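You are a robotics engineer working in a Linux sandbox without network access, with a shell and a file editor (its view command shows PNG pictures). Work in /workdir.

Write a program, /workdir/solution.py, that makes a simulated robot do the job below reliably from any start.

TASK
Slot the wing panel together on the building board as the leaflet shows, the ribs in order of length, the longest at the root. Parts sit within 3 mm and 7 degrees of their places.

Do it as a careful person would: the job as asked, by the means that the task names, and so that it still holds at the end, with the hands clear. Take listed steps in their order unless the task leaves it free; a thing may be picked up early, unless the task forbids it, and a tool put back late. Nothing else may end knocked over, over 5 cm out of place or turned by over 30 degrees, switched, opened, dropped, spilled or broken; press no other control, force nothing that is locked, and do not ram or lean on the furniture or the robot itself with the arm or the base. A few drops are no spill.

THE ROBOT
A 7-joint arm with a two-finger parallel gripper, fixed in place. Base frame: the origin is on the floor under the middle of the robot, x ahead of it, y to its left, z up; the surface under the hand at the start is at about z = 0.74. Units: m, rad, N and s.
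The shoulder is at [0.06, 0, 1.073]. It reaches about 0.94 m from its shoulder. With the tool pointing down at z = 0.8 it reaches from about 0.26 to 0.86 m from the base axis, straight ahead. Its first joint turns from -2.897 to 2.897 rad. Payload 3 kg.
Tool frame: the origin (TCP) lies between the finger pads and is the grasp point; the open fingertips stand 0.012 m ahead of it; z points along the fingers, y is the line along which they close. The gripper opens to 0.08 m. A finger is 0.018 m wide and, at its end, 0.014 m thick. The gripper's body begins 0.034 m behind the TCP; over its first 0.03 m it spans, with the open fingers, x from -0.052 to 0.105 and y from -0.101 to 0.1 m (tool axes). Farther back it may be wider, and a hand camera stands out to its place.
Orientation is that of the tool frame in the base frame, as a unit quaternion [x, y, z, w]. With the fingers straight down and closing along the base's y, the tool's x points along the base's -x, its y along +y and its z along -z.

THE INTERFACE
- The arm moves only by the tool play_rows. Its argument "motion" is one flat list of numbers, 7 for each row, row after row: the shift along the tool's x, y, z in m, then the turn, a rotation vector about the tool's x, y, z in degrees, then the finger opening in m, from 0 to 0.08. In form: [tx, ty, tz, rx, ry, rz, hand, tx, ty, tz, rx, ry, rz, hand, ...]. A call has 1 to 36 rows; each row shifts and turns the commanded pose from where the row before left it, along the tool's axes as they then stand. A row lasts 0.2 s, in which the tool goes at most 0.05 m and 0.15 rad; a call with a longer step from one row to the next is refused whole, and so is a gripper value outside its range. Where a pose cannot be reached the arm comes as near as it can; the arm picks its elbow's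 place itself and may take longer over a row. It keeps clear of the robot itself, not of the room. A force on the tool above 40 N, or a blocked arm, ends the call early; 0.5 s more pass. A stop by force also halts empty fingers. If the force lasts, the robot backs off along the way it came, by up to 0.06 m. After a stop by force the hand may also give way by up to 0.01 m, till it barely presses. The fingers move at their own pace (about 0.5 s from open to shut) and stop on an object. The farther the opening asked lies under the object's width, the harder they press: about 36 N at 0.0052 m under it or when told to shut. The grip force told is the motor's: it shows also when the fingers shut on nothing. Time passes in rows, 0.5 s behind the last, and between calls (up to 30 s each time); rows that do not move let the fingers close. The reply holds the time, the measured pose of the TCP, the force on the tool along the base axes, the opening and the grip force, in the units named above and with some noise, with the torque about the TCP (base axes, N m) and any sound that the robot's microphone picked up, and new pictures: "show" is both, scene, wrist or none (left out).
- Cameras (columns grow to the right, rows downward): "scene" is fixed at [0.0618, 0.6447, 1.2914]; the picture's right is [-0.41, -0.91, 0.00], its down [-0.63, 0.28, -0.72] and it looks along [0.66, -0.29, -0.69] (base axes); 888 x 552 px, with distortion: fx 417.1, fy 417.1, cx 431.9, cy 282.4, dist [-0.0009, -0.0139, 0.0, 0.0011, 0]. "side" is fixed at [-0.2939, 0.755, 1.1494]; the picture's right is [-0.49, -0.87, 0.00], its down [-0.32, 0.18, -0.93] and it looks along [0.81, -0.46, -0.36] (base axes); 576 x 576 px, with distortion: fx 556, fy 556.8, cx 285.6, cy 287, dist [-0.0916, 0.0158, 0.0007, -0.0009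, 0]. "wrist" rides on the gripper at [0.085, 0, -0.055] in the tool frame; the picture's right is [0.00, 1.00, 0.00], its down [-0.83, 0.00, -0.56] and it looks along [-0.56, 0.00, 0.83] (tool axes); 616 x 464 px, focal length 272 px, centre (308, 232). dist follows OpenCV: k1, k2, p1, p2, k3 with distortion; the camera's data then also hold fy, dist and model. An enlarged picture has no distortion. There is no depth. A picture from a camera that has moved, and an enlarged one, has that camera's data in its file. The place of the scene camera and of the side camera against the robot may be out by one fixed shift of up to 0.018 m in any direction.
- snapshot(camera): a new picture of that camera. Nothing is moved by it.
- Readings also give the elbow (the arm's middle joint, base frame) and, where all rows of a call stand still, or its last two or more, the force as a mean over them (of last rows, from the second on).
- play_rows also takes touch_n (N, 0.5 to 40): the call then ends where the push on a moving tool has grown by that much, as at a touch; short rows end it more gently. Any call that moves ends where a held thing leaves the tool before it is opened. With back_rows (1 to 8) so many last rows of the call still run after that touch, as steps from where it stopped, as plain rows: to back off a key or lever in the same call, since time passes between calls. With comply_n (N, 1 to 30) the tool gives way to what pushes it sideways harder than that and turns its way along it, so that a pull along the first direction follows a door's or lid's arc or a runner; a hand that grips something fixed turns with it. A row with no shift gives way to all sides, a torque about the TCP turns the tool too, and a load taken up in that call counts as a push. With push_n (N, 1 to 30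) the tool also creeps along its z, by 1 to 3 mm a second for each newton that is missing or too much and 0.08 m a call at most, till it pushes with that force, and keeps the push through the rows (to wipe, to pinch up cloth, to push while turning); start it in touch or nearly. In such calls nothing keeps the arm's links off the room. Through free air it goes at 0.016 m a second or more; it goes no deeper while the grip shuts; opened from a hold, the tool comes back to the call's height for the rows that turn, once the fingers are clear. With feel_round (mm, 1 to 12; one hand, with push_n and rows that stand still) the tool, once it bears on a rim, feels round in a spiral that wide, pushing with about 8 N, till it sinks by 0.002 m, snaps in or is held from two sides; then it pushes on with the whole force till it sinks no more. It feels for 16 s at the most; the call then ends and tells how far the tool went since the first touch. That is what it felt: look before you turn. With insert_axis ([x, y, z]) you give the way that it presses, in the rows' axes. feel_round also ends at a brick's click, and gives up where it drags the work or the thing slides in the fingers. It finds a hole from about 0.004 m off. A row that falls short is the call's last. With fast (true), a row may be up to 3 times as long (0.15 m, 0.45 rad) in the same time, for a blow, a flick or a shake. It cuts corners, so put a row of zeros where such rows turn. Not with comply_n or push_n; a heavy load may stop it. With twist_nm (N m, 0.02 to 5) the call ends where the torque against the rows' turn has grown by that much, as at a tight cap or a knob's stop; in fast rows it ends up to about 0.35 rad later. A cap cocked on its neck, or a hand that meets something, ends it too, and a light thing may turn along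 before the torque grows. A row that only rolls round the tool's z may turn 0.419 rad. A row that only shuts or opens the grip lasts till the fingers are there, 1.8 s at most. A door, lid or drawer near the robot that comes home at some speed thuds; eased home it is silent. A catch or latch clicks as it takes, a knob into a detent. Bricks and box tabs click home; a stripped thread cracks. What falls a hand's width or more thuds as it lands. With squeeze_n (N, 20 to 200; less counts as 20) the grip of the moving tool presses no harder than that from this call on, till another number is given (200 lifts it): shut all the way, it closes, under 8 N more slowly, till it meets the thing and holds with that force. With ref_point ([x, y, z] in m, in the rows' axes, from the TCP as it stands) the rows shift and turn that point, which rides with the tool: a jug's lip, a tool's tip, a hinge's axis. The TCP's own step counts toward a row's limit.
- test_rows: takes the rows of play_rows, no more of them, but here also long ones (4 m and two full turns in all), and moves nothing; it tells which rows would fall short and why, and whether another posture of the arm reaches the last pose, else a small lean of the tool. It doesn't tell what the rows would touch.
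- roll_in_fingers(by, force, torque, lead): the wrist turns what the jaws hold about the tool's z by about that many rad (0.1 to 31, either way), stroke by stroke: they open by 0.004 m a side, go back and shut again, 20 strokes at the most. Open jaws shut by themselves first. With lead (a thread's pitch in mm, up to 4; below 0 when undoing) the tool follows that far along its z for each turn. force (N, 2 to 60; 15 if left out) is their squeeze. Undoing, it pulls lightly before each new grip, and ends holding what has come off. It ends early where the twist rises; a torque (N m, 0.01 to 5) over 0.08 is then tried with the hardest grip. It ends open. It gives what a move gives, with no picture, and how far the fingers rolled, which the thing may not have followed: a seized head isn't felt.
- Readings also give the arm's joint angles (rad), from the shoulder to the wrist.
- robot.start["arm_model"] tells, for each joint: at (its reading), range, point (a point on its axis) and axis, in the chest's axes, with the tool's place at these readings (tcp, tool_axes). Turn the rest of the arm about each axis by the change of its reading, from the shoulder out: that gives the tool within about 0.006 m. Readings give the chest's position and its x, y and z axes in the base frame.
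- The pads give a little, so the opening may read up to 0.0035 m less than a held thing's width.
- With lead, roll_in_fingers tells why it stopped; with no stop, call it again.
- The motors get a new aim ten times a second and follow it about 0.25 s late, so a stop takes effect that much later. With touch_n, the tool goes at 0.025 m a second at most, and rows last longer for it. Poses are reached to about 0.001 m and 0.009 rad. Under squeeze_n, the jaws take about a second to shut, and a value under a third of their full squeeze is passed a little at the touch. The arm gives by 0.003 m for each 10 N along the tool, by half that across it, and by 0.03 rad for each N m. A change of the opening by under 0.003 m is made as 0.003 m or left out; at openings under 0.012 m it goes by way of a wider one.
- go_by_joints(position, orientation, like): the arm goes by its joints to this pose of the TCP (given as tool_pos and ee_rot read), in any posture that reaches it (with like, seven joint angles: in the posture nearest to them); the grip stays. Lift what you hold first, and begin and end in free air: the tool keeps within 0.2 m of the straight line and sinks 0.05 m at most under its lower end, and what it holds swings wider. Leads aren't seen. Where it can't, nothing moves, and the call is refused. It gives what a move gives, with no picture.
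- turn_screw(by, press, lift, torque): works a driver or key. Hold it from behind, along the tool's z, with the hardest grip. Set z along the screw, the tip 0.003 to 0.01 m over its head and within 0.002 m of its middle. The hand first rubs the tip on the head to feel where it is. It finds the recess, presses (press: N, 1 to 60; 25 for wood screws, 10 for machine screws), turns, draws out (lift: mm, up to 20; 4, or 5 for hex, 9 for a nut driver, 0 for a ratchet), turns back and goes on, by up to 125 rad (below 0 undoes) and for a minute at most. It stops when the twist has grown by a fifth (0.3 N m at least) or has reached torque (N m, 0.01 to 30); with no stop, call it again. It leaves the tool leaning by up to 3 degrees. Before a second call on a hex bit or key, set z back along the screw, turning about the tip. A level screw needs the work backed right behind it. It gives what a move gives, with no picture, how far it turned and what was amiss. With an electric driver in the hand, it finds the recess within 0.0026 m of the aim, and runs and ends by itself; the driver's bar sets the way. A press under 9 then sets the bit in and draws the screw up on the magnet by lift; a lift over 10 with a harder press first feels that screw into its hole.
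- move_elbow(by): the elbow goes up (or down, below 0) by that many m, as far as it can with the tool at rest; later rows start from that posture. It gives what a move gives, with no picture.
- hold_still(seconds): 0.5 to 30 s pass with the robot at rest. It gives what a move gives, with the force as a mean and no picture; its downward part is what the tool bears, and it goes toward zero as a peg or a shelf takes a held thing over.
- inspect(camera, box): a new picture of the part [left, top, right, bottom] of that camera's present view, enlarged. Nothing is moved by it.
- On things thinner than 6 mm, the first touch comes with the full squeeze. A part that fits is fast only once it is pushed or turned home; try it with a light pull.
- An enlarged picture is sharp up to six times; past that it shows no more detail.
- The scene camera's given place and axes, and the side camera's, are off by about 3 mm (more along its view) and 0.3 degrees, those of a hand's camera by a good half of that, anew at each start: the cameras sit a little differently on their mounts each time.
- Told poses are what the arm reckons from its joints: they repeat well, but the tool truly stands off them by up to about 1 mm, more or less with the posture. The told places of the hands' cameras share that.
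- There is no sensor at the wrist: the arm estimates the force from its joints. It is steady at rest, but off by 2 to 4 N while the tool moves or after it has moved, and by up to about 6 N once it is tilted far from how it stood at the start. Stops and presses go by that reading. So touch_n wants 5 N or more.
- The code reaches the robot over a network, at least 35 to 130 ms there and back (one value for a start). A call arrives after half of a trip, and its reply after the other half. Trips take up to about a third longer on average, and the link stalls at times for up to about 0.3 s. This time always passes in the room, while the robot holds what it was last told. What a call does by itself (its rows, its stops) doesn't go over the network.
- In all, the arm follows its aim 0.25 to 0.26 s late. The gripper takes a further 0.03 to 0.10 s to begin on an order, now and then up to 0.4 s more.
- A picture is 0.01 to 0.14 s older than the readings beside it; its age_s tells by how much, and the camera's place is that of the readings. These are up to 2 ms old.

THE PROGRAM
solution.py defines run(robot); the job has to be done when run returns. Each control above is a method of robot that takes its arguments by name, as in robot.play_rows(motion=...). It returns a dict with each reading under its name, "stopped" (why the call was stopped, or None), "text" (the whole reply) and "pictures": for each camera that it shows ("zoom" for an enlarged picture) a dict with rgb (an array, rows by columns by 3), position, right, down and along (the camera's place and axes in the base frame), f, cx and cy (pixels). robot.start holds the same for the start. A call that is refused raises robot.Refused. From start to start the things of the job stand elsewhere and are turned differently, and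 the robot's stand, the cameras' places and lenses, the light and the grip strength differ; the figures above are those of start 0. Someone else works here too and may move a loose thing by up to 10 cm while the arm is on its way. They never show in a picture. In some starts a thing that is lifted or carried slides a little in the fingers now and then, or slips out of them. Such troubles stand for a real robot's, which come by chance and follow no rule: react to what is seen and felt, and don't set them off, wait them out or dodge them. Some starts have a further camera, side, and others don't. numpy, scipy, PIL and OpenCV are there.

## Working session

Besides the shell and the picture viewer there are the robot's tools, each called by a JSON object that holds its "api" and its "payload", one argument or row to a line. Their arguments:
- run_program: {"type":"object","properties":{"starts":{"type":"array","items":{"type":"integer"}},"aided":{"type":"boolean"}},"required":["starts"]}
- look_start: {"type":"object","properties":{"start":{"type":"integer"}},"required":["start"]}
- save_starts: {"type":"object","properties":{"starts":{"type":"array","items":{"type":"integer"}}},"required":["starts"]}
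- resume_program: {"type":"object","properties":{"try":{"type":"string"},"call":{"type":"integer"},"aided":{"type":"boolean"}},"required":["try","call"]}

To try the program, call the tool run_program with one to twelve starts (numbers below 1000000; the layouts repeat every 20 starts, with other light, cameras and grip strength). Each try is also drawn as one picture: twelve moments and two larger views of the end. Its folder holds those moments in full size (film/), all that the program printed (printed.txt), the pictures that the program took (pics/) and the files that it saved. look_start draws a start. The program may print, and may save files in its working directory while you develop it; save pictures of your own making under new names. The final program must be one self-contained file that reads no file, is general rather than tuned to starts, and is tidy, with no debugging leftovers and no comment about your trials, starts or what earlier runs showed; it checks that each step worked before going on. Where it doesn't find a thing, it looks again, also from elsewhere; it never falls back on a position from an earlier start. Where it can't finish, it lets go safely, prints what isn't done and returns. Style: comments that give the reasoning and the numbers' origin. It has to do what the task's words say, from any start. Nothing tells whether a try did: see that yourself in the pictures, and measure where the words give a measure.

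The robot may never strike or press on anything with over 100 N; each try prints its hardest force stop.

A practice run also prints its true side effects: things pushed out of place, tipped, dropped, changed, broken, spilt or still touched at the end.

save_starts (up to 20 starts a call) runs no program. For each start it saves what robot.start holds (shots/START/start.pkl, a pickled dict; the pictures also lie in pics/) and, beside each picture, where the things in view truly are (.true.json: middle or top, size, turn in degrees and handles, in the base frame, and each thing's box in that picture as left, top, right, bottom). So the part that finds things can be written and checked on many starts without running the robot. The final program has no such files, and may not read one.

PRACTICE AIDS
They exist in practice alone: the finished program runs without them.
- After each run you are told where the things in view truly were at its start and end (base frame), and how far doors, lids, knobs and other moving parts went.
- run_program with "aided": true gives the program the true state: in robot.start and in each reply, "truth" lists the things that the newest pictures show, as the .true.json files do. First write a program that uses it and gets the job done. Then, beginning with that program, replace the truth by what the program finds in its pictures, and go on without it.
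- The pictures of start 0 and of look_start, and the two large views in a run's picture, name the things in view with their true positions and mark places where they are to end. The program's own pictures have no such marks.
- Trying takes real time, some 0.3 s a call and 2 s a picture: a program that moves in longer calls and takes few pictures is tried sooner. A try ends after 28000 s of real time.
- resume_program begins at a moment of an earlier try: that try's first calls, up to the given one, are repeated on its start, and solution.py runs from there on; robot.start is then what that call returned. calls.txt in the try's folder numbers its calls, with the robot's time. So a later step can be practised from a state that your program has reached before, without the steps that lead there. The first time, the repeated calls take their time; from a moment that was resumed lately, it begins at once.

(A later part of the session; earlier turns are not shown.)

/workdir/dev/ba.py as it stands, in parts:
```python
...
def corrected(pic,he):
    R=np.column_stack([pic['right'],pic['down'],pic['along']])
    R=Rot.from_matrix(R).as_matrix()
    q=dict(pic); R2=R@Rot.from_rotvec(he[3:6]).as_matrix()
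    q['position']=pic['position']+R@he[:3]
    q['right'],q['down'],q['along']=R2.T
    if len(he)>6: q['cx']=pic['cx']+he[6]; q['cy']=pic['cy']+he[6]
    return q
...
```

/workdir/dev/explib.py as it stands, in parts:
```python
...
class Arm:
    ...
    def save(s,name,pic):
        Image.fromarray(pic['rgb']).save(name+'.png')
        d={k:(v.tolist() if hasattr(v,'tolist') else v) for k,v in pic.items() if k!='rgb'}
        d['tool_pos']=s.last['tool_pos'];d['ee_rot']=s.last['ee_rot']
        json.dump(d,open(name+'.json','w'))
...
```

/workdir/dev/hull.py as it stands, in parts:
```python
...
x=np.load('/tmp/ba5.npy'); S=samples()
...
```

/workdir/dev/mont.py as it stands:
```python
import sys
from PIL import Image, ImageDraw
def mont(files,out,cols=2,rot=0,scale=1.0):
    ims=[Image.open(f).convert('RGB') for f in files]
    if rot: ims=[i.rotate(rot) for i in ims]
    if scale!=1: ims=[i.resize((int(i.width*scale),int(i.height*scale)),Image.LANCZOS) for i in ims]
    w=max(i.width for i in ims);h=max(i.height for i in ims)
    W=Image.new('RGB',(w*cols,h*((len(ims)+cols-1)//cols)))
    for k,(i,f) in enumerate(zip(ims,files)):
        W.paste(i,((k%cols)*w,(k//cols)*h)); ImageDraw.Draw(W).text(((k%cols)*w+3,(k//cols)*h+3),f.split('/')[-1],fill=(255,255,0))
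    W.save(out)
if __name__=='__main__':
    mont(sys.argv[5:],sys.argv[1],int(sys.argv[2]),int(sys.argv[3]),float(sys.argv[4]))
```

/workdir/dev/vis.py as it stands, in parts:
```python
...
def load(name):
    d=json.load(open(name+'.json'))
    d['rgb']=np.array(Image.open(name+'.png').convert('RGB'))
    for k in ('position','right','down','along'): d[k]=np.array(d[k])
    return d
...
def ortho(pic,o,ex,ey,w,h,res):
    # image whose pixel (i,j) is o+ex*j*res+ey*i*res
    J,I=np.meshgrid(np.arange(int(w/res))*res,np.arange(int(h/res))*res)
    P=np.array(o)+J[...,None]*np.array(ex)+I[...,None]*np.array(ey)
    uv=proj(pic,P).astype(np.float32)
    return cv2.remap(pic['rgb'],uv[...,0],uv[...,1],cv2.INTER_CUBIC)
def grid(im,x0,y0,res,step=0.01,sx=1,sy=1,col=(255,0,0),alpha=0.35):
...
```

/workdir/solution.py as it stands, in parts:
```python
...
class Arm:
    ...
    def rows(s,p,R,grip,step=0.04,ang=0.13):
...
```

View /tmp/a.png

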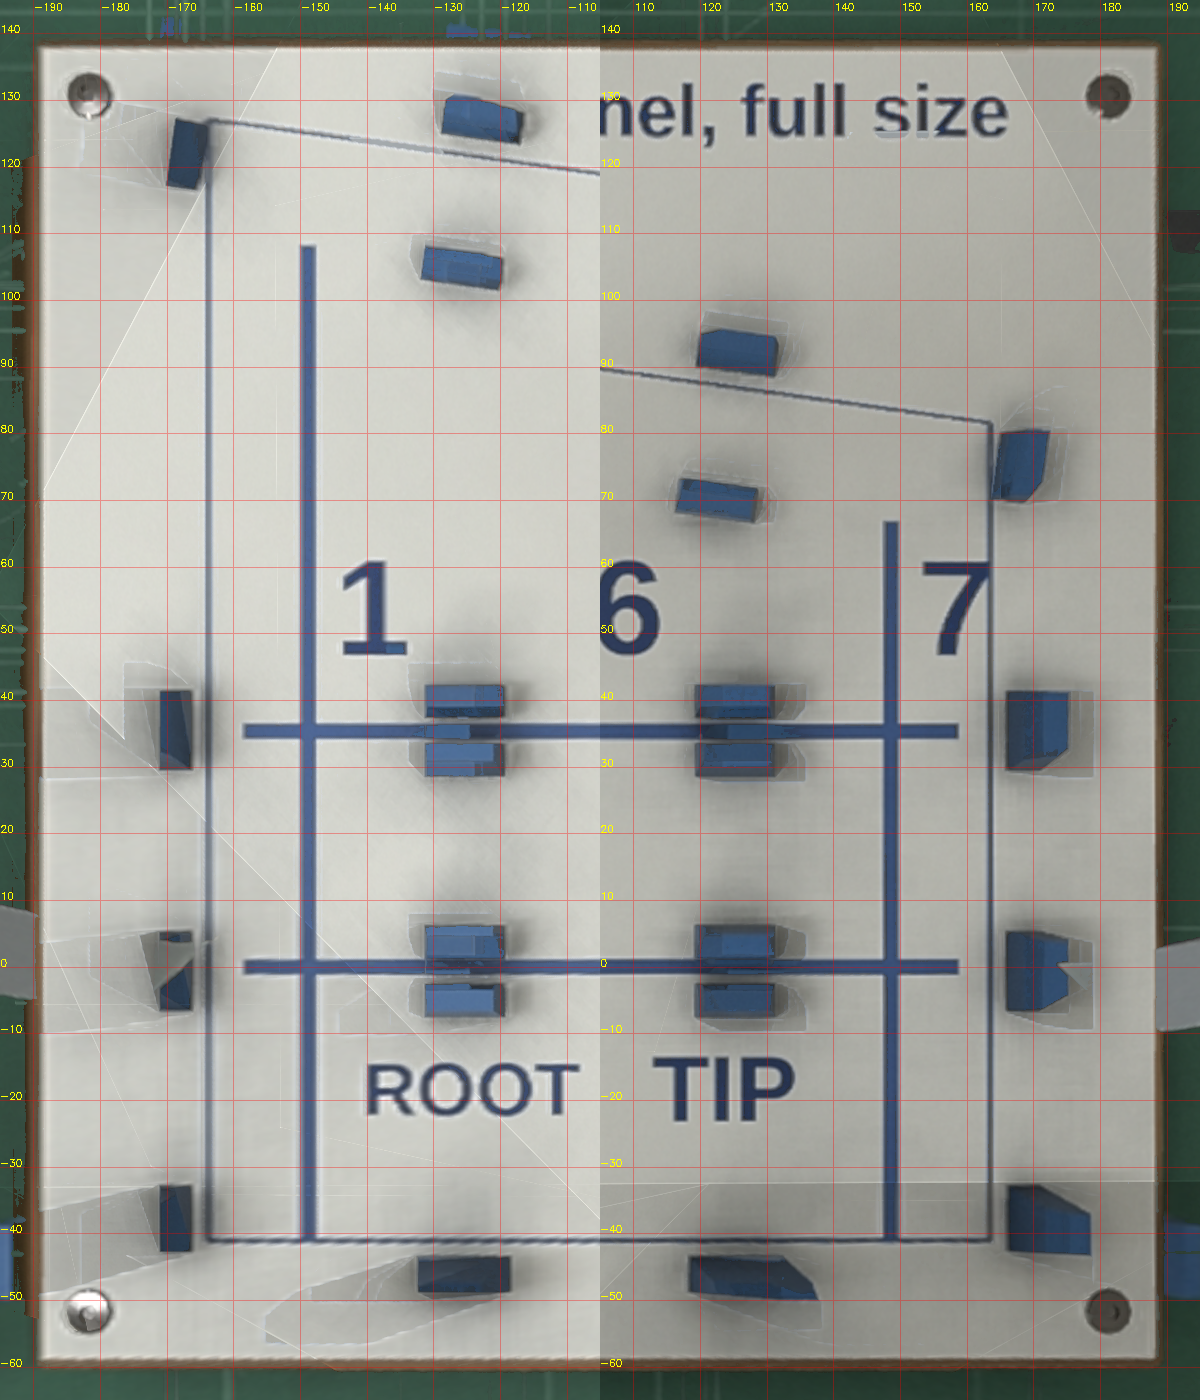

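```bash
cd /workdir; cat > /tmp/t.py <<'EOF'
import sys; sys.path.insert(0,'/workdir/dev')
from hull import *
D='/workdir/runs/004_start12/'
out=[]
for n,y,x0 in (('rb0a',-0.1485,0.35),('rb1a',-0.1685,0.52)):
    p=corrected(load(D+n),x[:7])
    res=0.0001
    out.append(grid(ortho(p,[x0,y,0.78],[1,0,0],[0,0,-1],0.16,0.042,res),x0,0.78,res,0.005,1,-1,alpha=0.2))
p=corrected(load(D+'sp0a'),x[:7])
out.append(grid(ortho(p,[0.35,0.4585,0.775],[1,0,0],[0,0,-1],0.16,0.038,res),0.35,0.775,res,0.005,1,-1,alpha=0.2))
Image.fromarray(np.vstack(out)).save('/tmp/a.png')
EOF
python3 /tmp/t.py
```

```text
(no output)
```

View /tmp/a.png

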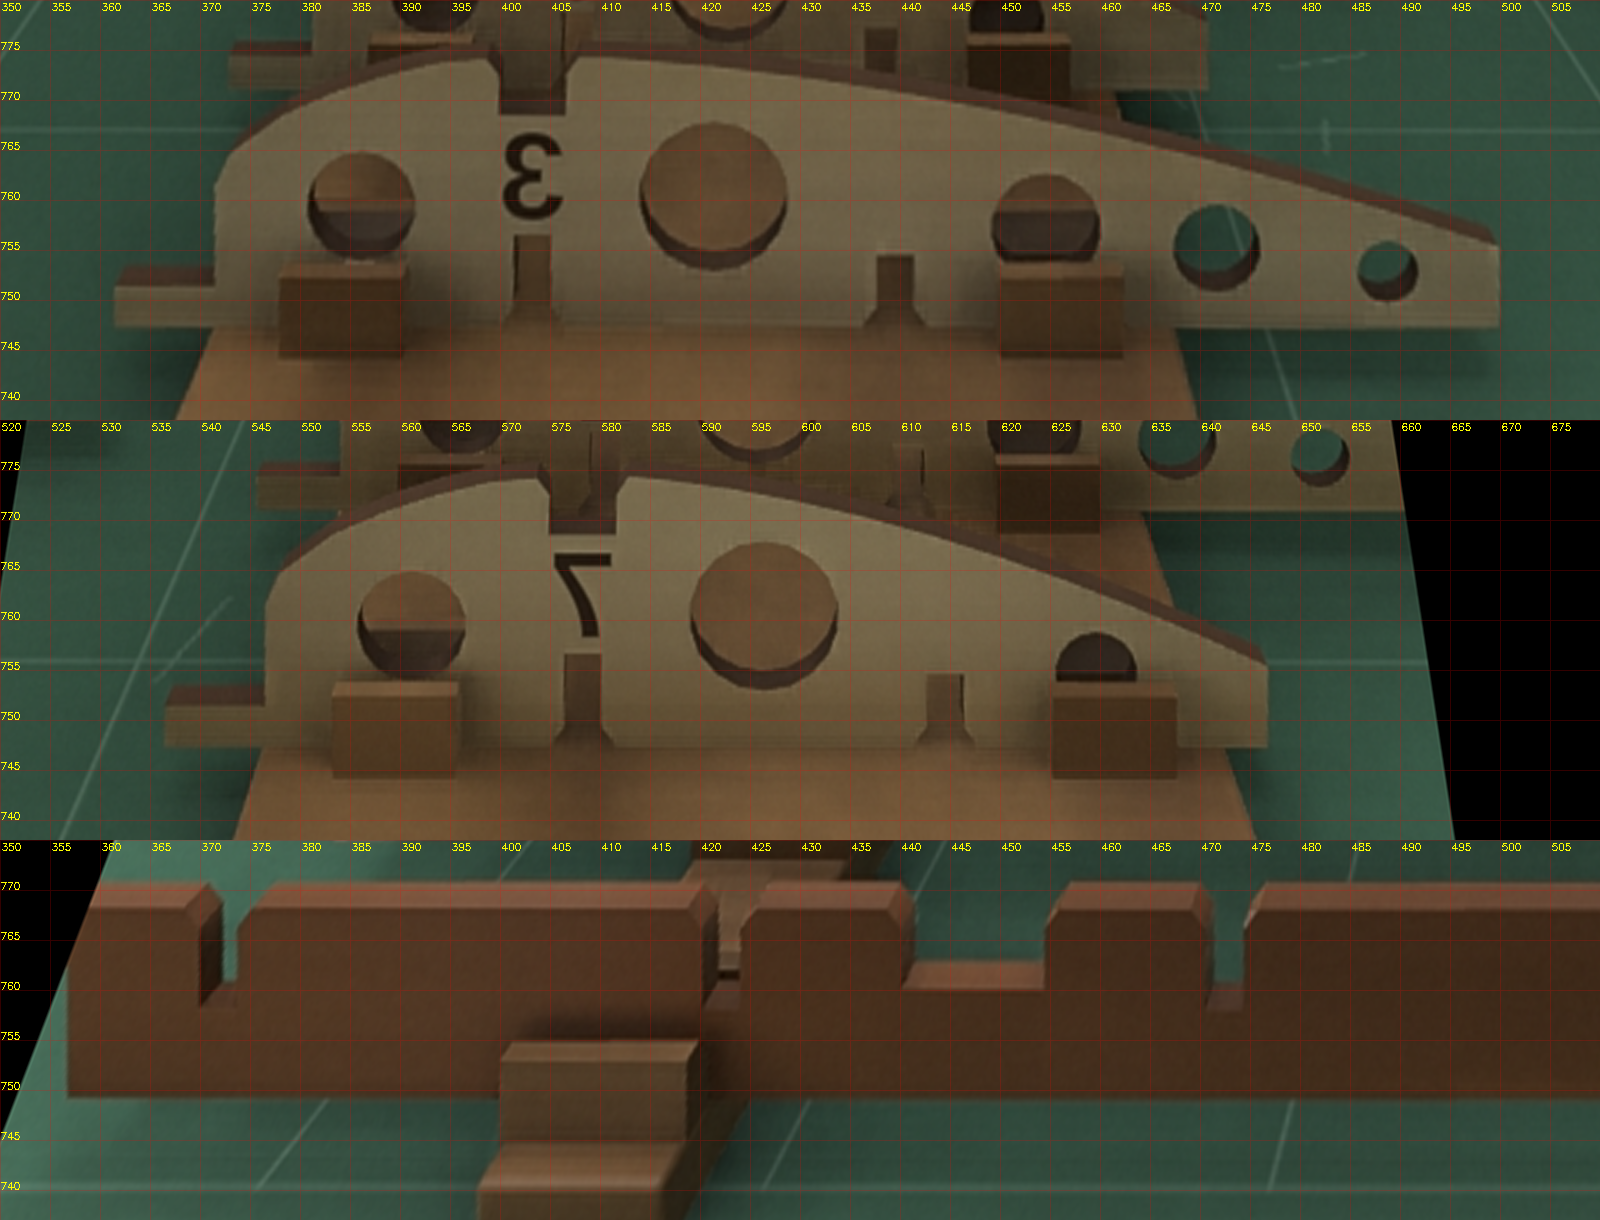

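```bash
cd /workdir; cat > /tmp/t.py <<'EOF'
import sys; sys.path.insert(0,'/workdir/dev')
from hull import *
for s in range(20):
    T=json.load(open(f'/workdir/shots/{s}/pics/000_scene.true.json'))['things']
    for c in ('wrist','side'):
        for t in json.load(open(f'/workdir/shots/{s}/pics/000_{c}.true.json'))['things']:
            if not any(t['centre']==u['centre'] for u in T): T.append(t)
    r1=[t for t in T if t['name']=='wing rib' and t['size'][0]>0.15][0]
    a=np.radians(r1['yaw']);ey=np.array([np.cos(a),np.sin(a)]);ex=np.array([ey[1],-ey[0]])
    o=np.array(r1['centre'][:2])-0.014*ey-0.316*ex
    f=lambda t:'(%4d %4d %4d r%3d)'%((np.array(t['centre'][:2])-o)@ex*1000,(np.array(t['centre'][:2])-o)@ey*1000,(t['yaw']-r1['yaw']+180)%360-180,1000*np.hypot(t['centre'][0]-.06,t['centre'][1]))
    print(s,'robot at',np.round([(np.array([.06,0])-o)@ex,(np.array([.06,0])-o)@ey],2),*[f(t) for t in T if 'servo' in t['name']],'leaf',*[f(t) for t in T if 'wing leaf' in t['name']],'rib3',*[f(t) for t in T if t['size'][0]==0.138])
D='/workdir/runs/004_start12/'
out=[]
res=0.0001
for n,c,yaw in (('sv0b',(0.611,0.006),-3),):
    p=corrected(load(D+n),x[:7])
    a=np.radians(yaw);e=np.array([np.cos(a),np.sin(a),0]);f=np.array([-e[1],e[0],0])
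    for z in (0.754,0.765,0.772):
        out.append(grid(ortho(p,np.r_[c,z]-0.025*e+0.015*f,e,-f,0.05,0.03,res),-0.025,0.015,res,0.005,1,-1,alpha=0.2))
row=np.hstack(out);out=[]
for n,c,yaw in (('sv1a',(0.594,0.099),-10),):
    p=corrected(load(D+n),x[:7])
    a=np.radians(yaw);e=np.array([np.cos(a),np.sin(a),0]);f=np.array([-e[1],e[0],0])
    out.append(grid(ortho(p,np.r_[c,0.776]-0.025*e-0.0065*f,e,[0,0,-1],0.05,0.04,res),-0.025,0.776,res,0.005,1,-1,alpha=0.2))
    out.append(grid(ortho(p,np.r_[c,0.776]-0.014*e+0.025*f,-f,[0,0,-1],0.05,0.04,res),0.025,0.776,res,0.005,-1,-1,alpha=0.2))
    out.append(grid(ortho(p,np.r_[c,0.776]-0.021*e+0.025*f,-f,[0,0,-1],0.05,0.04,res),0.025,0.776,res,0.005,-1,-1,alpha=0.2))
im=np.vstack([row,np.hstack(out)])
out=[]
P=pickle.load(open('/tmp/P.pkl','rb'))
out.append(grid(ortho(P[-4],[-0.1312,0.045,0.022],[0,-1,0],[0,0,-1],0.1,0.026,res),0.045,0.022,res,0.005,-1,-1,alpha=0.2))
out.append(grid(ortho(P[-2],[-0.19,-0.0427,0.022],[1,0,0],[0,0,-1],0.05,0.026,res),-0.19,0.022,res,0.005,1,-1,alpha=0.2))
im=np.vstack([(255*(im/255.)**0.6).astype(np.uint8),np.hstack(out)])
Image.fromarray(im).save('/tmp/a.png')
EOF
python3 /tmp/t.py
```

```text
0 robot at [-0.07 -0.43] (-135  214    0 r648) (  99  169   59 r624) leaf (  57  359  -92 r800) rib3 ( 235    6    0 r534)
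1 robot at [-0.07 -0.53] (  31  197   43 r734) (-139  193  -75 r727) leaf rib3 ( 245  -17   -2 r603)
2 robot at [-0.02 -0.48] (-104  178 -163 r664) ( 409  268   28 r864) leaf rib3 ( 246    5   -4 r555)
3 robot at [ 0.03 -0.48] ( -50  214  -85 r699) (  25  -91   91 r389) leaf rib3 ( 248    0    7 r528)
4 robot at [-0.07 -0.53] ( -91  182   -8 r713) (  53  158  -64 r700) leaf rib3 ( 255    2    2 r625)
5 robot at [-0.02 -0.48] (  36  161   -1 r645) (  78 -101 -169 r392) leaf rib3 ( 249   -7    2 r546)
6 robot at [-0.07 -0.48] (-156  213  118 r699) ( 395  238  -35 r857) leaf rib3 ( 236    6    0 r576)
7 robot at [-0.02 -0.53] ( -14  166  -95 r697) (  77  181   29 r719) leaf rib3 ( 236    6    0 r595)
8 robot at [-0.02 -0.53] ( 185  153 -153 r714) ( 110  195   46 r738) leaf rib3 ( 236    6    0 r595)
9 robot at [-0.07 -0.48] (-108  202 -117 r684) (  -6  175  152 r659) leaf rib3 ( 236    6    0 r576)
10 robot at [-0.07 -0.48] (-132  156  -85 r640) (  24  230 -154 r717) leaf rib3 ( 248   -4    4 r573)
11 robot at [-0.02 -0.53] (-416  209  -58 r839) ( 123  245   86 r790) leaf rib3 ( 236    6    0 r595)
12 robot at [ 0.09 -0.36] ( -13  170 -100 r543) (  79  188  -93 r551) leaf (   2  394  -91 r762) rib3 ( 236    7    0 r399)
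13 robot at [ 0.03 -0.43] ( -43  190  -44 r625) (-145  183  -29 r638) leaf ( -41  392  -94 r825) rib3 ( 253    8   -3 r493)
14 robot at [ 0.13 -0.58] ( 137  214  -89 r794) ( -68  180 -149 r786) leaf rib3 ( 243  -10    1 r582)
15 robot at [ 0.03 -0.48] ( -18  208  127 r691) ( 393  -18   79 r589) leaf rib3 ( 248   -9    4 r520)
16 robot at [-0.02 -0.43] (  52  197 -104 r632) (  -9  231 -111 r661) leaf rib3 ( 236    6    0 r508)
17 robot at [-0.02 -0.48] ( -21  182 -170 r663) ( 390  199 -105 r796) leaf rib3 ( 235    6    0 r551)
18 robot at [-0.07 -0.48] ( -46  170  112 r652) (  52  202  141 r694) leaf rib3 ( 253   -7   -1 r573)
19 robot at [ 0.08 -0.48] ( -70  197   62 r694) (  51  204  -27 r686) leaf rib3 ( 256   -4    0 r508)
```

View /tmp/a.png

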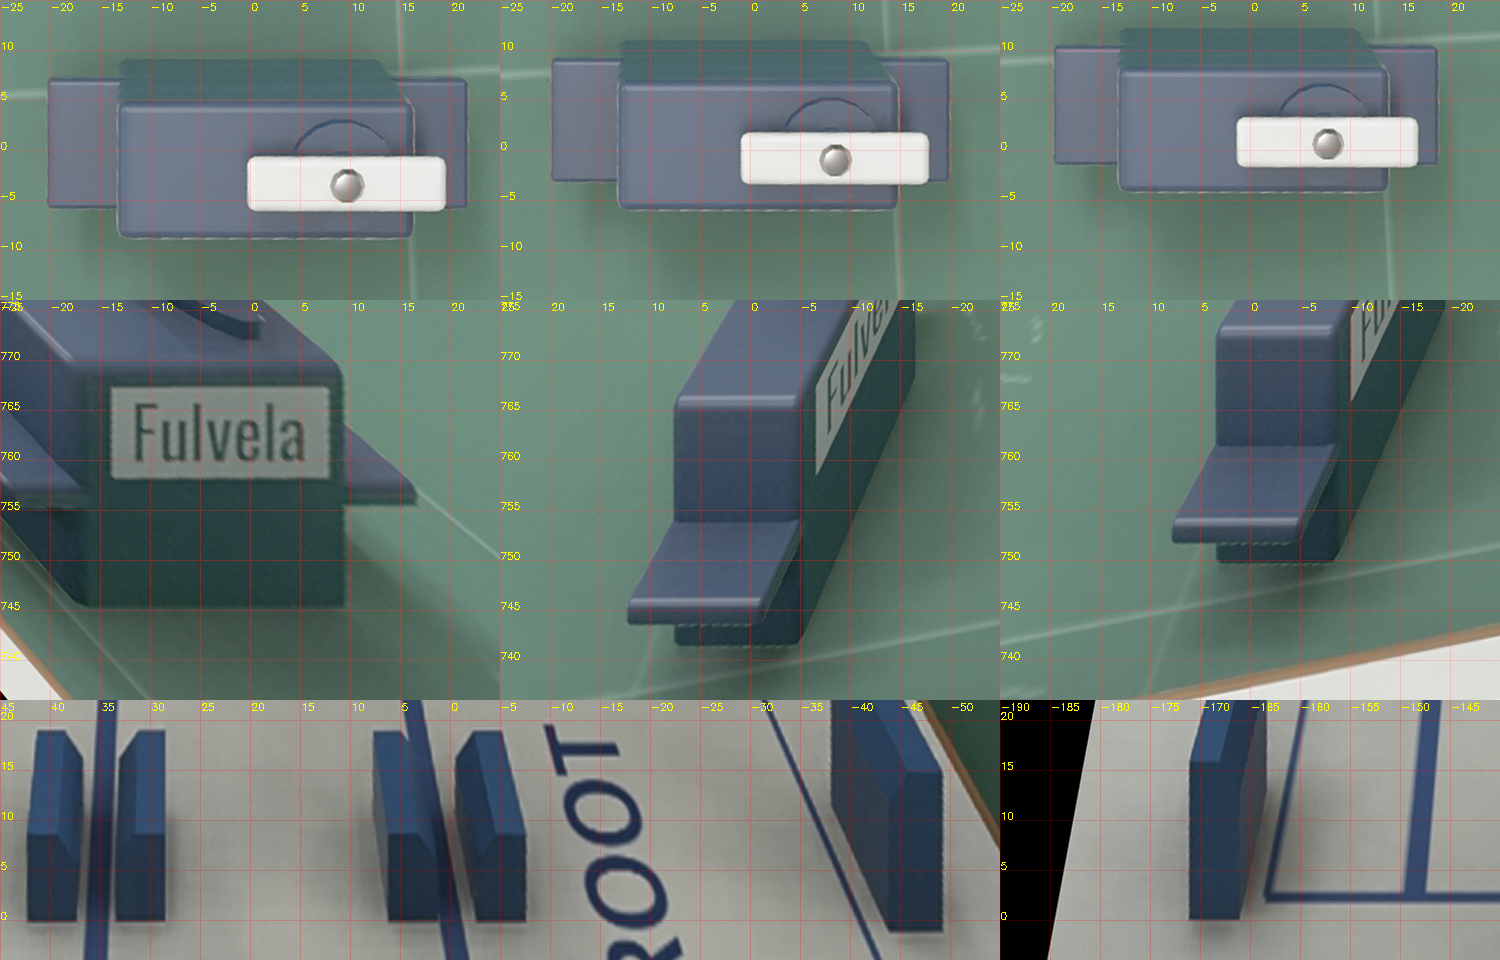

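```bash
cd /workdir; cat > dev/base1.py <<'EOF'
import json, time
import numpy as np, cv2
from PIL import Image
from scipy.spatial.transform import Rotation as Rot
from scipy.optimize import least_squares
from scipy.ndimage import map_coordinates
MM=1e-3
CAM_P=np.array([0.085,0,-0.055]); CAM_ALONG=np.array([-0.5606,0,0.8281])
def rz(a): return Rot.from_euler('z',a,degrees=True).as_matrix()
def ry(a): return Rot.from_euler('y',a,degrees=True).as_matrix()
def toolR(head,pitch=0): return rz(head)@np.diag([-1.,1,-1])@ry(pitch)
class Cam:
    def __init__(s,rgb,pos,R,f,cx,cy): s.rgb,s.pos,s.R,s.f,s.cx,s.cy=rgb,pos,R,f,cx,cy
    @staticmethod
    def of(p):
        R=Rot.from_matrix(np.column_stack([p['right'],p['down'],p['along']])).as_matrix()
        return Cam(p['rgb'],np.array(p['position'],float),R,p['f'],p['cx']-.5,p['cy']-.5)
    def moved(s,d): return Cam(s.rgb,s.pos+s.R@d[:3],s.R@Rot.from_rotvec(d[3:6]).as_matrix(),s.f,s.cx,s.cy)
    def inframe(s,R,t): return Cam(s.rgb,R.T@(s.pos-t),R.T@s.R,s.f,s.cx,s.cy)
    def proj(s,P):
        d=(np.asarray(P)-s.pos)@s.R
        return d[...,:2]/d[...,2:]*s.f+[s.cx,s.cy]
    def back(s,uv,z=0):
        d=np.c_[(uv-[s.cx,s.cy])/s.f,np.ones(len(uv))]@s.R.T
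        return s.pos+d*((z-s.pos[2])/d[:,2])[:,None]
RIBX=np.array([-148.63,-98.99,-49.39,0.2,49.77,99.09,148.77])*MM
def plan():
    S=[]
    for k in range(7):
        for y in np.arange(-0.034,0.104-0.007*k,0.004):
            if min(abs(y),abs(y-0.036))>0.005: S.append((0,RIBX[k],y))
    for y in (0.0006,0.03594,-0.04045):
        for x in np.arange(-0.11,0.11,0.005):
            if abs((x+0.025)%0.05-0.025)>0.006: S.append((1,x,y))
    return np.array(S)
PLAN=plan()
def find_lines(c,half):
    g=c.rgb[...,0].astype(float);S=PLAN
    P=np.c_[S[:,1:3],np.zeros(len(S))]
    n=np.eye(3)[S[:,0].astype(int)]
    s=np.linspace(-half,half,41)
    uv=c.proj(P[:,None]+s[None,:,None]*n[:,None]);h,w=g.shape
    ok=((uv>1).all((1,2)))&(uv[...,0]<w-2).all(1)&(uv[...,1]<h-2).all(1)
    v=map_coordinates(g,[uv[...,1],uv[...,0]],order=1)
    l=v[:,:3].mean(1);r=v[:,-3:].mean(1)
    d=1-v/np.maximum(l[:,None]+(r-l)[:,None]*np.linspace(0,1,41),1)
    ok&=(np.abs(l-r)<0.05*(l+r))&(d.max(1)>0.15)&(l>70)
    d=np.clip(d-0.3*d.max(1,keepdims=True),0,None);W=np.maximum(d.sum(1),1e-9)
    m=(d*s).sum(1)/W
    ok&=np.sqrt((d*(s-m[:,None])**2).sum(1)/W)<0.0012
    return S[ok],c.proj(P+m[:,None]*n)[ok]
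def line_err(c,S,uv):
    i=np.arange(len(S));a=S[:,0].astype(int)
    return c.back(uv)[i,a]-S[i,1+a]
class Job:
    def __init__(s,robot):
        s.r=robot;s.last=robot.start;s.grip=0.08;s.he=np.zeros(6);s.truth=robot.start.get('truth');s.n=0
    def pose(s):
        return s.BR.T@(np.array(s.last['tool_pos'])-s.Bt), s.BR.T@Rot.from_quat(s.last['ee_rot']).as_matrix()
    def play(s,rows,**kw):
        for i in range(0,len(rows),36):
            s.last=s.r.play_rows(motion=[float(v) for r in rows[i:i+36] for v in r],**kw)
            if s.last['stopped']: break
        if s.last['stopped'] and 'touch_n' not in kw: print('STOPPED',s.last['stopped'])
        for l in s.last['text'].split('\n'):
            if 'sound' in l or 'hear' in l: print('SOUND',l)
    def go(s,*way,step=0.04,still=0,**kw):
        p0,R0=s.pose();rows=[]
        for p,R in way:
            p=np.array(p,float)
            rv=Rot.from_matrix(R0.T@R).as_rotvec()
            n=max(1,int(np.ceil(max(np.linalg.norm(p-p0)/step,np.linalg.norm(rv)/0.13))))
            for i in range(n):
                rows.append([*(R0.T@((p-p0)/n)),*np.degrees(rv/n),s.grip]);R0=R0@Rot.from_rotvec(rv/n).as_matrix()
            p0=p
        s.play(rows+[[0]*6+[s.grip]]*still,**kw)
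    def err(s,p,R):
        p0,R0=s.pose();return (p0-p)/MM,np.degrees(Rot.from_matrix(R0@R.T).as_rotvec())
    def settle(s,p,R):
        out=[]
        for i in range(4):
            e,a=s.err(p,R);out.append('%.2f/%.2f'%(np.linalg.norm(e),np.linalg.norm(a)))
            if np.linalg.norm(e)<0.3 and np.linalg.norm(a)<0.15: break
            if i<3: s.go((p,R),still=2)
        return ' '.join(out)
    def hand(s,w):
        s.grip=w;s.play([[0]*6+[w]]*3)
    def snap(s,name=None,box=None):
        r=s.r.snapshot(camera='wrist') if box is None else s.r.inspect(camera='wrist',box=box)
        p=r['pictures']['wrist' if box is None else 'zoom']
        if r.get('truth'): s.truth=r['truth']
        if name:
            s.n+=1;name='%03d_%s'%(s.n,name)
            Image.fromarray(p['rgb']).save(name+'.png')
            d={k:(v.tolist() if hasattr(v,'tolist') else v) for k,v in p.items() if k!='rgb'}
            d.update(tool_pos=s.last['tool_pos'],ee_rot=s.last['ee_rot'],grip=s.last['grip_width'],BR=s.BR.tolist(),Bt=s.Bt.tolist(),he=s.he.tolist(),truth=r.get('truth'))
            json.dump(d,open(name+'.json','w'))
        return Cam.of(p)
    def lookat(s,P,dist,head,elev):
        R=toolR(head,34.1-elev)
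        s.go((np.array(P)-R@(CAM_P+CAM_ALONG*dist),R),still=2)
    def calib(s):
        cams=[]
        for head,elev,dist in ((90,5,.28),(30,34,.26),(90,34,.22),(180,34,.26),(180,10,.28)):
            s.lookat([0,0.03,0],dist,head,elev);cams.append(s.snap('cal'))
        R0,t0=s.BR,s.Bt
        def place(c,x): return c.moved(x[:6]).inframe(R0@rz(np.degrees(x[9])),t0+x[6:9])
        x=np.zeros(10)
        for half in (0.007,0.005,0.003):
            M=[find_lines(place(c,x),half) for c in cams]
            def res(x): return np.concatenate([line_err(place(c,x),*m)/MM for c,m in zip(cams,M)]+[x[:3]/0.0006,x[3:6]/0.001,[x[8]/0.0001]])
            x=least_squares(res,x,loss='soft_l1',f_scale=0.3,x_scale=1e-3).x
        print('cal',np.round(x*1000,2),[len(m[0]) for m in M],np.round([np.sqrt(np.mean(line_err(place(c,x),*m)**2))/MM for c,m in zip(cams,M)],2))
        s.he=x[:6];s.BR=R0@rz(np.degrees(x[9]));s.Bt=t0+x[6:9];s.yaw=np.degrees(np.arctan2(s.BR[1,0],s.BR[0,0]))
    def things(s,name,L=None):
        T=s.truth['things'] if isinstance(s.truth,dict) else s.truth
        out=[]
        for t in T:
            if t['name']==name and (L is None or abs(t['size'][0]-L)<0.0025 or abs(t['size'][1]-L)<0.0025):
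                out.append((s.BR.T@(np.array(t['centre'])-s.Bt),t['yaw']-s.yaw,t['tilt']))
        return out
    def tell(s,tag,name,L=None):
        p,R=s.pose();T=s.things(name,L)
        if not T: print(tag,'unseen');return
        c,y,tl=min(T,key=lambda t:np.linalg.norm(t[0]-p))
        return '%s[%s y%.0f t%s g%.1f]'%(tag,' '.join('%.1f'%v for v in R.T@(c-p)/MM),(y-np.degrees(np.arctan2(-R[1,0],-R[0,0]))+45)%90-45,tl,s.last['grip_width']/MM)
    def transfer(s,name,L,gp,gh,pitch,w,pp,ph,clear,margin=0.003):
        R=toolR(gh,pitch);R2=toolR(ph,pitch);up=np.array([0,0,1.])
        s.grip=max(0.0,w+2*margin)
        p0,R0=s.pose()
        s.go((gp+0.035*up,R),still=2);a=s.settle(gp+0.035*up,R)
        s.go((gp,R),step=0.01,still=2);b=s.settle(gp,R)
        s.hand(0.0)
        s.snap(name[:4]+'_grip');log=[name,L,s.tell('grip',name,L),'F',s.last['force']]
        h=np.array([*gp[:2],0.085]);h2=np.array([*pp[:2],0.085])
        s.go((gp+0.02*up,R),step=0.01)
        s.go((h,R),(h2,R2),(pp+clear*up,R2),still=2);c=s.settle(pp+clear*up,R2)
        s.snap(name[:4]+'_hover');log+=[s.tell('hover',name,L)]
        s.go((pp-0.001*up,R2),step=0.004,touch_n=8)
        e,an=s.err(pp,R2);log+=['seat',np.round(e,1),'stop' if s.last['stopped'] else '',s.last['force']]
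        s.hand(w+0.004 if w>0.01 else 0.009)
        s.go((h2,R2),step=0.02)
        s.snap(name[:4]+'_done')
        T=s.things(name,L)
        if T:
            c_,y,tl=min(T,key=lambda t:np.linalg.norm(t[0]-pp));log+=['END',np.round(c_/MM,1),round(y),tl]
        print(*log,'|',a,'|',b,'|',c)
def run(robot):
    j=Job(robot);t0=time.time()
    T=j.truth['things'] if isinstance(j.truth,dict) else j.truth
    r1=[t for t in T if t['name']=='wing rib' and t['size'][0]>0.15][0]
    j.BR=rz(r1['yaw']-90);j.Bt=np.array([*r1['centre'][:2],0.75])-j.BR@[0.316,0.014,0]
    j.calib()
    up=np.array([0,0,1.])
    def hv(a): return np.array([np.cos(np.radians(a)),np.sin(np.radians(a)),0])
    def look(P,name):
        j.lookat(P,0.24,90,20);j.snap(name)
    def strip(name,w,h,tip,Y,Z,ang,off,clear):
        look([-0.3,0.06,0],'look')
        c,y,tl=j.things(name)[0];y=(y-90+90)%180-90+90
        dz=-h/2+tip+0.012
        j.transfer(name,None,c-off*hv(y)+dz*up,y,0,w,np.array([0,Y,Z+h/2+dz])-off*hv(180+ang),180+ang,clear,0.002)
    strip('trailing edge',0.016,0.008,0.0015,0.0989,0,-8,0.06,0.015)
    strip('main spar',0.003,0.019,0.005,0,0,0,0.06,0.018)
    strip('low spar',0.003,0.015,0.005,0.036,0,0,0.06,0.018)
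    for k,L in enumerate((0.152,0.144,0.138,0.130,0.124,0.116,0.109)):
        look([0.29,0.07,0],'look')
        c,y,tl=j.things('wing rib',L)[0];y=y%180
        Lt=0.152-0.00703*k
        gp=c+(0.0417-Lt/2+0.018)*hv(y)+(0.0135)*up
        reach=np.linalg.norm((j.BR@gp+j.Bt)[:2]-[0.06,0])
        j.transfer('wing rib',L,gp,y,-12 if reach>0.75 else 0,0.003,np.array([-0.15+0.05*k,0.018,0.027]),90,0.025)
    for X in (-0.075,0.075):
        j.lookat([0,0.12,0],0.36,90,20);j.snap('look')
        T=[t for t in j.things('wing servo') if not(abs(t[0][0])<0.19 and -0.06<t[0][1]<0.14)]
        T=[t for t in T if np.linalg.norm((j.BR@t[0]+j.Bt)[:2]-[0.06,0])<0.79]
        if not T: print('no servo');continue
        c,y,tl=T[0];y=(y+90)%360
        gh,ph=(y,90) if 10<y<190 else ((y+180)%360,270)
        if ph==270: j.lookat([0,0.12,0],0.3,gh,34)
        j.transfer('wing servo',None,c+(0.011)*up,gh,0,0.013,np.array([X,0.018,0.0265]),ph if ph==90 else 269,0.025,0.005)
        if ph==270: j.lookat([0,0.05,0],0.3,180,34)
    strip('leading edge',0.010,0.010,0.001,-0.037,0.004,0,0.025,0.02)
    strip('carbon spar',0.006,0.006,0.0,0,0.0212,0,0.025,0.015)
    j.grip=0.08
    j.lookat([0,0.03,0],0.28,90,5);j.snap('end');j.snap('endz',[108,80,508,380])
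    print('clock',j.last['clock'])
EOF
cp dev/base1.py solution.py
```

```text
(no output)
```

{"api": "run_program", "payload": {
  "starts": [12],
  "aided": true
}}

```text
start 12: the program ran to its end; ended at 437 s after 319 calls; force stops 0; side effects: none; picture: runs/006_start12/film.png
truly, at the start (base frame, m): main spar middle [0.523, 0.457, 0.757], turned 0.0 degrees; low spar middle [0.526, 0.419, 0.755], turned -2.0 degrees; trailing edge middle [0.523, 0.314, 0.752], turned 0.0 degrees; leading edge middle [0.526, 0.346, 0.753], turned -1.0 degrees; carbon spar middle [0.523, 0.39, 0.751], turned 0.0 degrees; wing rib middle [0.437, -0.23, 0.759], turned 0.0 degrees; wing rib middle [0.609, -0.21, 0.759], turned 0.0 degrees; wing rib middle [0.43, -0.15, 0.759], turned 0.0 degrees; wing rib middle [0.602, -0.25, 0.759], turned 0.0 degrees; wing rib middle [0.423, -0.27, 0.759], turned 0.0 degrees; wing rib middle [0.42, -0.19, 0.759], turned 0.0 degrees; wing rib middle [0.591, -0.17, 0.759], turned 0.0 degrees; wing servo middle [0.594, 0.099, 0.755], turned -100.0 degrees; wing servo middle [0.611, 0.006, 0.755], turned -93.0 degrees; wing leaflet middle [0.818, 0.083, 0.873], turned -91.0 degrees
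truly, at the end (base frame, m): main spar middle [0.423, 0.086, 0.759], turned 90.0 degrees; low spar middle [0.459, 0.086, 0.757], turned 90.0 degrees; trailing edge middle [0.522, 0.085, 0.754], turned 82.0 degrees; leading edge middle [0.492, 0.357, 0.753], turned 1.0 degrees; carbon spar middle [0.424, 0.086, 0.781], turned 90.0 degrees; wing rib middle [0.461, 0.236, 0.772], turned 0.0 degrees; wing rib middle [0.454, 0.185, 0.763], turned 0.0 degrees; wing rib middle [0.451, 0.136, 0.763], turned -1.0 degrees; wing rib middle [0.447, 0.085, 0.763], turned 0.0 degrees; wing rib middle [0.443, 0.036, 0.763], turned 0.0 degrees; wing rib middle [0.44, -0.014, 0.763], turned 0.0 degrees; wing rib middle [0.437, -0.065, 0.763], turned 0.0 degrees; wing servo middle [0.441, 0.16, 0.766], turned -90.0 degrees; wing servo middle [0.442, 0.011, 0.766], turned -90.0 degrees; wing leaflet middle [0.818, 0.083, 0.873], turned -91.0 degrees
0.1, 1.2] END [-49.3  27.7  11.8] 90 0 | 0.98/0.36 0.84/0.26 0.34/0.36 0.34/0.26 | 0.29/0.26 0.23/0.62 0.31/0.47 0.59/0.16 | 2.01/0.20 0.83/0.20 0.35/0.29 0.29/0.20
wing rib 0.13 grip[-6.0 0.1 13.1 y-0 t0 g2.4] F [-0.7, 0.1, 1.6] hover[-5.9 0.1 12.2 y0 t0 g2.4] seat [ 0.2 -0.  -1. ]  [0.4, -0.2, 1.0] END [ 0.7 23.8 11.8] 90 0 | 0.67/0.28 0.48/0.38 0.77/0.28 0.71/0.28 | 0.67/0.58 0.50/0.34 0.48/0.54 0.32/0.50 | 1.46/0.25 0.68/0.18 0.35/0.59 0.20/0.25
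wing rib 0.124 grip[-1.8 -0.2 12.6 y0 t1 g2.4] F [0.5, 0.6, 1.7] hover[-2.2 -0.2 12.2 y-0 t0 g2.3] seat [ 0.5 -0.1 -0.8]  [-0.9, 0.4, 1.2] END [50.7 20.8 11.8] 90 0 | 1.12/0.00 0.21/0.00 | 0.80/0.00 0.78/0.00 0.81/0.00 1.02/0.00 | 0.62/0.23 0.37/0.25 0.88/0.35 0.61/0.35
wing rib 0.116 grip[1.8 -0.6 13.3 y0 t1 g2.4] F [-0.1, 0.3, 1.9] hover[2.0 0.1 12.6 y0 t0 g2.4] seat [ 0.2 -0.2 -1.4]  [0.4, -1.6, 1.4] END [100.7  15.8  11.8] 90 0 | 0.77/0.34 0.72/0.23 0.74/0.23 0.70/0.34 | 0.99/0.23 0.79/0.34 0.89/0.23 0.77/0.23 | 0.81/0.39 1.20/0.44 0.42/0.41 0.52/0.39
wing rib 0.109 grip[4.7 0.0 13.5 y-0 t1 g2.4] F [-0.5, 0.3, 0.7] hover[4.4 0.1 13.1 y-0 t1 g2.4] seat [ 0.  -0.5 -1.1]  [-0.3, -0.7, 1.3] END [149.7  12.9  11.8] 90 0 | 0.81/0.26 0.54/0.28 0.53/0.28 0.54/0.38 | 0.86/0.56 0.44/0.43 0.83/0.43 0.46/0.54 | 0.90/0.36 0.37/0.46 0.28/0.30 0.37/0.51
wing servo None grip[0.1 0.1 11.1 y0 t0 g12.0] F [1.0, -0.2, 0.2] hover[0.1 -0.6 10.7 y0 t0 g12.0] seat [ 0.3 -0.6 -0.7]  [0.8, -1.5, 1.4] END [-74.3  17.7  14.8] 0 0 | 0.22/0.25 0.22/0.25 0.71/0.36 0.22/0.43 | 0.51/0.26 0.54/0.36 0.66/0.49 0.94/0.38 | 1.42/0.32 0.68/0.25 0.21/0.46 0.22/0.27
wing servo None grip[-0.3 0.0 10.8 y0 t0 g12.0] F [0.3, 0.5, 0.4] hover[-0.6 -0.1 10.5 y0 t0 g12.0] seat [-0.5 -0.1 -0.5]  [-0.3, -0.1, 1.0] END [74.7 18.8 14.8] 0 0 | 0.46/0.02 0.45/0.12 1.16/0.12 0.46/0.12 | 0.71/0.47 0.62/0.02 0.36/0.02 0.36/0.02 | 0.24/0.36 0.65/0.23 0.35/0.23 0.61/0.36
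leading edge None grip[-25.2 0.0 7.7 y0 t0 g9.0] F [0.5, 1.6, 0.8] hover[-24.8 0.6 6.9 y-0 t0 g9.0] seat [-0.2 -0.4 -1. ]  [-1.2, -0.9, 2.6] END [  0.8 -37.2  81.8] 180 1 | 0.64/0.33 0.87/0.36 1.08/0.41 0.57/0.12 | 0.40/0.12 0.96/0.12 0.36/0.12 0.15/0.36 | 1.25/0.44 0.47/0.47 0.48/0.32 0.96/0.32
carbon spar None grip[-25.4 -0.1 9.2 y0 t0 g4.7] F [0.1, 0.4, 0.7] hover[-25.3 0.6 9.1 y0 t0 g4.7] seat [-0.4 -0.1  4.9] stop [-0.9, -0.2, 2.8] END [-0.2  0.8 29.8] 180 3 | 0.90/0.49 0.59/0.47 0.10/0.43 0.46/0.20 | 0.54/0.38 0.58/0.41 0.95/0.28 0.60/0.38 | 1.15/0.21 0.68/0.21 0.35/0.17 0.77/0.17
clock 436.2
```

```bash
cd /workdir; cat runs/006_start12/printed.txt
```

```text
cal [-0.29 -0.26 -1.02 -1.44  0.41 -0.22  0.23 -0.25  1.19 -0.57] [266, 251, 266, 265, 264] [0.13 0.28 0.1  0.23 0.19]
trailing edge None grip[-60.0 -0.2 9.3 y-0 t0 g15.0] F [0.2, 0.6, 0.7] hover[-59.7 0.2 8.8 y-0 t0 g15.0] seat [-0.1 -0.1 -1.4]  [0.9, -0.7, 0.0] END [-0.3 98.8  2.8] 172 0 | 1.08/0.51 0.58/0.58 0.58/0.23 0.60/0.23 | 0.66/0.36 0.22/0.46 0.65/0.16 0.37/0.16 | 1.68/0.31 0.96/0.31 0.84/0.46 0.66/0.38
main spar None grip[-60.0 -0.3 6.4 y-0 t1 g2.2] F [-0.4, 1.0, -0.1] hover[-59.2 -0.0 6.9 y0 t0 g2.5] seat [-0.1  0.  -1.2]  [1.1, -1.0, 0.7] END [ 0.8 -0.2  7.8] 180 0 | 0.90/0.34 0.66/0.38 0.77/0.54 0.86/0.53 | 0.51/0.34 0.22/0.47 0.30/0.56 0.33/0.43 | 1.36/0.21 0.58/0.44 0.72/0.35 0.73/0.17
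low spar None grip[-59.4 -0.6 8.2 y0 t0 g2.3] F [0.0, 2.2, 1.2] hover[-59.1 -0.1 8.6 y0 t1 g2.2] seat [-0.2  0.  -0.6]  [0.0, 0.3, 0.2] END [ 0.7 35.8  5.8] 180 0 | 0.23/0.17 0.36/0.31 0.79/0.20 0.35/0.20 | 0.60/0.31 1.08/0.40 0.37/0.31 1.00/0.20 | 1.32/0.29 0.85/0.29 0.74/0.56 0.51/0.43
wing rib 0.152 grip[-16.8 -0.2 12.8 y-0 t1 g2.3] F [0.6, -1.0, 1.2] hover[-17.1 0.1 13.1 y-0 t0 g2.4] seat [-0.3  1.   7.2] stop [0.6, 0.1, 2.2] END [-150.3   35.7   20.8] 90 1 | 0.37/0.26 0.55/0.28 0.30/0.28 0.33/0.58 | 0.46/0.28 0.37/0.28 0.37/0.26 0.66/0.26 | 2.50/0.44 0.78/0.30 0.32/0.46 0.43/0.44
wing rib 0.144 grip[-12.7 -0.0 13.4 y0 t1 g2.4] F [1.1, -0.5, 0.9] hover[-12.6 0.2 13.4 y0 t0 g2.4] seat [-0.4  0.1 -0.6]  [-0.2, 0.3, 0.9] END [-99.3  30.7  11.8] 90 0 | 0.99/0.56 0.77/0.40 0.84/0.50 0.34/0.54 | 0.43/0.16 0.85/0.16 0.34/0.16 0.22/0.34 | 2.19/0.37 0.42/0.30 0.84/0.46 0.24/0.41
wing rib 0.138 grip[-9.2 -0.5 13.9 y0 t1 g2.4] F [1.0, 0.2, -0.3] hover[-9.9 -0.6 13.0 y0 t1 g2.4] seat [ 0.6 -0.1 -0.9]  [-1.0, -0.1, 1.2] END [-49.3  27.7  11.8] 90 0 | 0.98/0.36 0.84/0.26 0.34/0.36 0.34/0.26 | 0.29/0.26 0.23/0.62 0.31/0.47 0.59/0.16 | 2.01/0.20 0.83/0.20 0.35/0.29 0.29/0.20
wing rib 0.13 grip[-6.0 0.1 13.1 y-0 t0 g2.4] F [-0.7, 0.1, 1.6] hover[-5.9 0.1 12.2 y0 t0 g2.4] seat [ 0.2 -0.  -1. ]  [0.4, -0.2, 1.0] END [ 0.7 23.8 11.8] 90 0 | 0.67/0.28 0.48/0.38 0.77/0.28 0.71/0.28 | 0.67/0.58 0.50/0.34 0.48/0.54 0.32/0.50 | 1.46/0.25 0.68/0.18 0.35/0.59 0.20/0.25
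wing rib 0.124 grip[-1.8 -0.2 12.6 y0 t1 g2.4] F [0.5, 0.6, 1.7] hover[-2.2 -0.2 12.2 y-0 t0 g2.3] seat [ 0.5 -0.1 -0.8]  [-0.9, 0.4, 1.2] END [50.7 20.8 11.8] 90 0 | 1.12/0.00 0.21/0.00 | 0.80/0.00 0.78/0.00 0.81/0.00 1.02/0.00 | 0.62/0.23 0.37/0.25 0.88/0.35 0.61/0.35
wing rib 0.116 grip[1.8 -0.6 13.3 y0 t1 g2.4] F [-0.1, 0.3, 1.9] hover[2.0 0.1 12.6 y0 t0 g2.4] seat [ 0.2 -0.2 -1.4]  [0.4, -1.6, 1.4] END [100.7  15.8  11.8] 90 0 | 0.77/0.34 0.72/0.23 0.74/0.23 0.70/0.34 | 0.99/0.23 0.79/0.34 0.89/0.23 0.77/0.23 | 0.81/0.39 1.20/0.44 0.42/0.41 0.52/0.39
wing rib 0.109 grip[4.7 0.0 13.5 y-0 t1 g2.4] F [-0.5, 0.3, 0.7] hover[4.4 0.1 13.1 y-0 t1 g2.4] seat [ 0.  -0.5 -1.1]  [-0.3, -0.7, 1.3] END [149.7  12.9  11.8] 90 0 | 0.81/0.26 0.54/0.28 0.53/0.28 0.54/0.38 | 0.86/0.56 0.44/0.43 0.83/0.43 0.46/0.54 | 0.90/0.36 0.37/0.46 0.28/0.30 0.37/0.51
wing servo None grip[0.1 0.1 11.1 y0 t0 g12.0] F [1.0, -0.2, 0.2] hover[0.1 -0.6 10.7 y0 t0 g12.0] seat [ 0.3 -0.6 -0.7]  [0.8, -1.5, 1.4] END [-74.3  17.7  14.8] 0 0 | 0.22/0.25 0.22/0.25 0.71/0.36 0.22/0.43 | 0.51/0.26 0.54/0.36 0.66/0.49 0.94/0.38 | 1.42/0.32 0.68/0.25 0.21/0.46 0.22/0.27
wing servo None grip[-0.3 0.0 10.8 y0 t0 g12.0] F [0.3, 0.5, 0.4] hover[-0.6 -0.1 10.5 y0 t0 g12.0] seat [-0.5 -0.1 -0.5]  [-0.3, -0.1, 1.0] END [74.7 18.8 14.8] 0 0 | 0.46/0.02 0.45/0.12 1.16/0.12 0.46/0.12 | 0.71/0.47 0.62/0.02 0.36/0.02 0.36/0.02 | 0.24/0.36 0.65/0.23 0.35/0.23 0.61/0.36
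leading edge None grip[-25.2 0.0 7.7 y0 t0 g9.0] F [0.5, 1.6, 0.8] hover[-24.8 0.6 6.9 y-0 t0 g9.0] seat [-0.2 -0.4 -1. ]  [-1.2, -0.9, 2.6] END [  0.8 -37.2  81.8] 180 1 | 0.64/0.33 0.87/0.36 1.08/0.41 0.57/0.12 | 0.40/0.12 0.96/0.12 0.36/0.12 0.15/0.36 | 1.25/0.44 0.47/0.47 0.48/0.32 0.96/0.32
carbon spar None grip[-25.4 -0.1 9.2 y0 t0 g4.7] F [0.1, 0.4, 0.7] hover[-25.3 0.6 9.1 y0 t0 g4.7] seat [-0.4 -0.1  4.9] stop [-0.9, -0.2, 2.8] END [-0.2  0.8 29.8] 180 3 | 0.90/0.49 0.59/0.47 0.10/0.43 0.46/0.20 | 0.54/0.38 0.58/0.41 0.95/0.28 0.60/0.38 | 1.15/0.21 0.68/0.21 0.35/0.17 0.77/0.17
clock 436.2
```

```bash
cd /workdir/runs/006_start12; ls *.png | tr '\n' ' '; python3 ../../dev/mont.py /tmp/a.png 3 0 1 *trai_hover.png *main_hover.png 020_wing_hover.png *lead_hover.png *lead_done.png *endz.png; grep -c . calls.txt
```

```text
001_cal.png 002_cal.png 003_cal.png 004_cal.png 005_cal.png 006_look.png 007_trai_grip.png 008_trai_hover.png 009_trai_done.png 010_look.png 011_main_grip.png 012_main_hover.png 013_main_done.png 014_look.png 015_low _grip.png 016_low _hover.png 017_low _done.png 018_look.png 019_wing_grip.png 020_wing_hover.png 021_wing_done.png 022_look.png 023_wing_grip.png 024_wing_hover.png 025_wing_done.png 026_look.png 027_wing_grip.png 028_wing_hover.png 029_wing_done.png 030_look.png 031_wing_grip.png 032_wing_hover.png 033_wing_done.png 034_look.png 035_wing_grip.png 036_wing_hover.png 037_wing_done.png 038_look.png 039_wing_grip.png 040_wing_hover.png 041_wing_done.png 042_look.png 043_wing_grip.png 044_wing_hover.png 045_wing_done.png 046_look.png 047_wing_grip.png 048_wing_hover.png 049_wing_done.png 050_look.png 051_wing_grip.png 052_wing_hover.png 053_wing_done.png 054_look.png 055_lead_grip.png 056_lead_hover.png 057_lead_done.png 058_look.png 059_carb_grip.png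 060_carb_hover.png 061_carb_done.png 062_end.png 063_endz.png film.png 319
```

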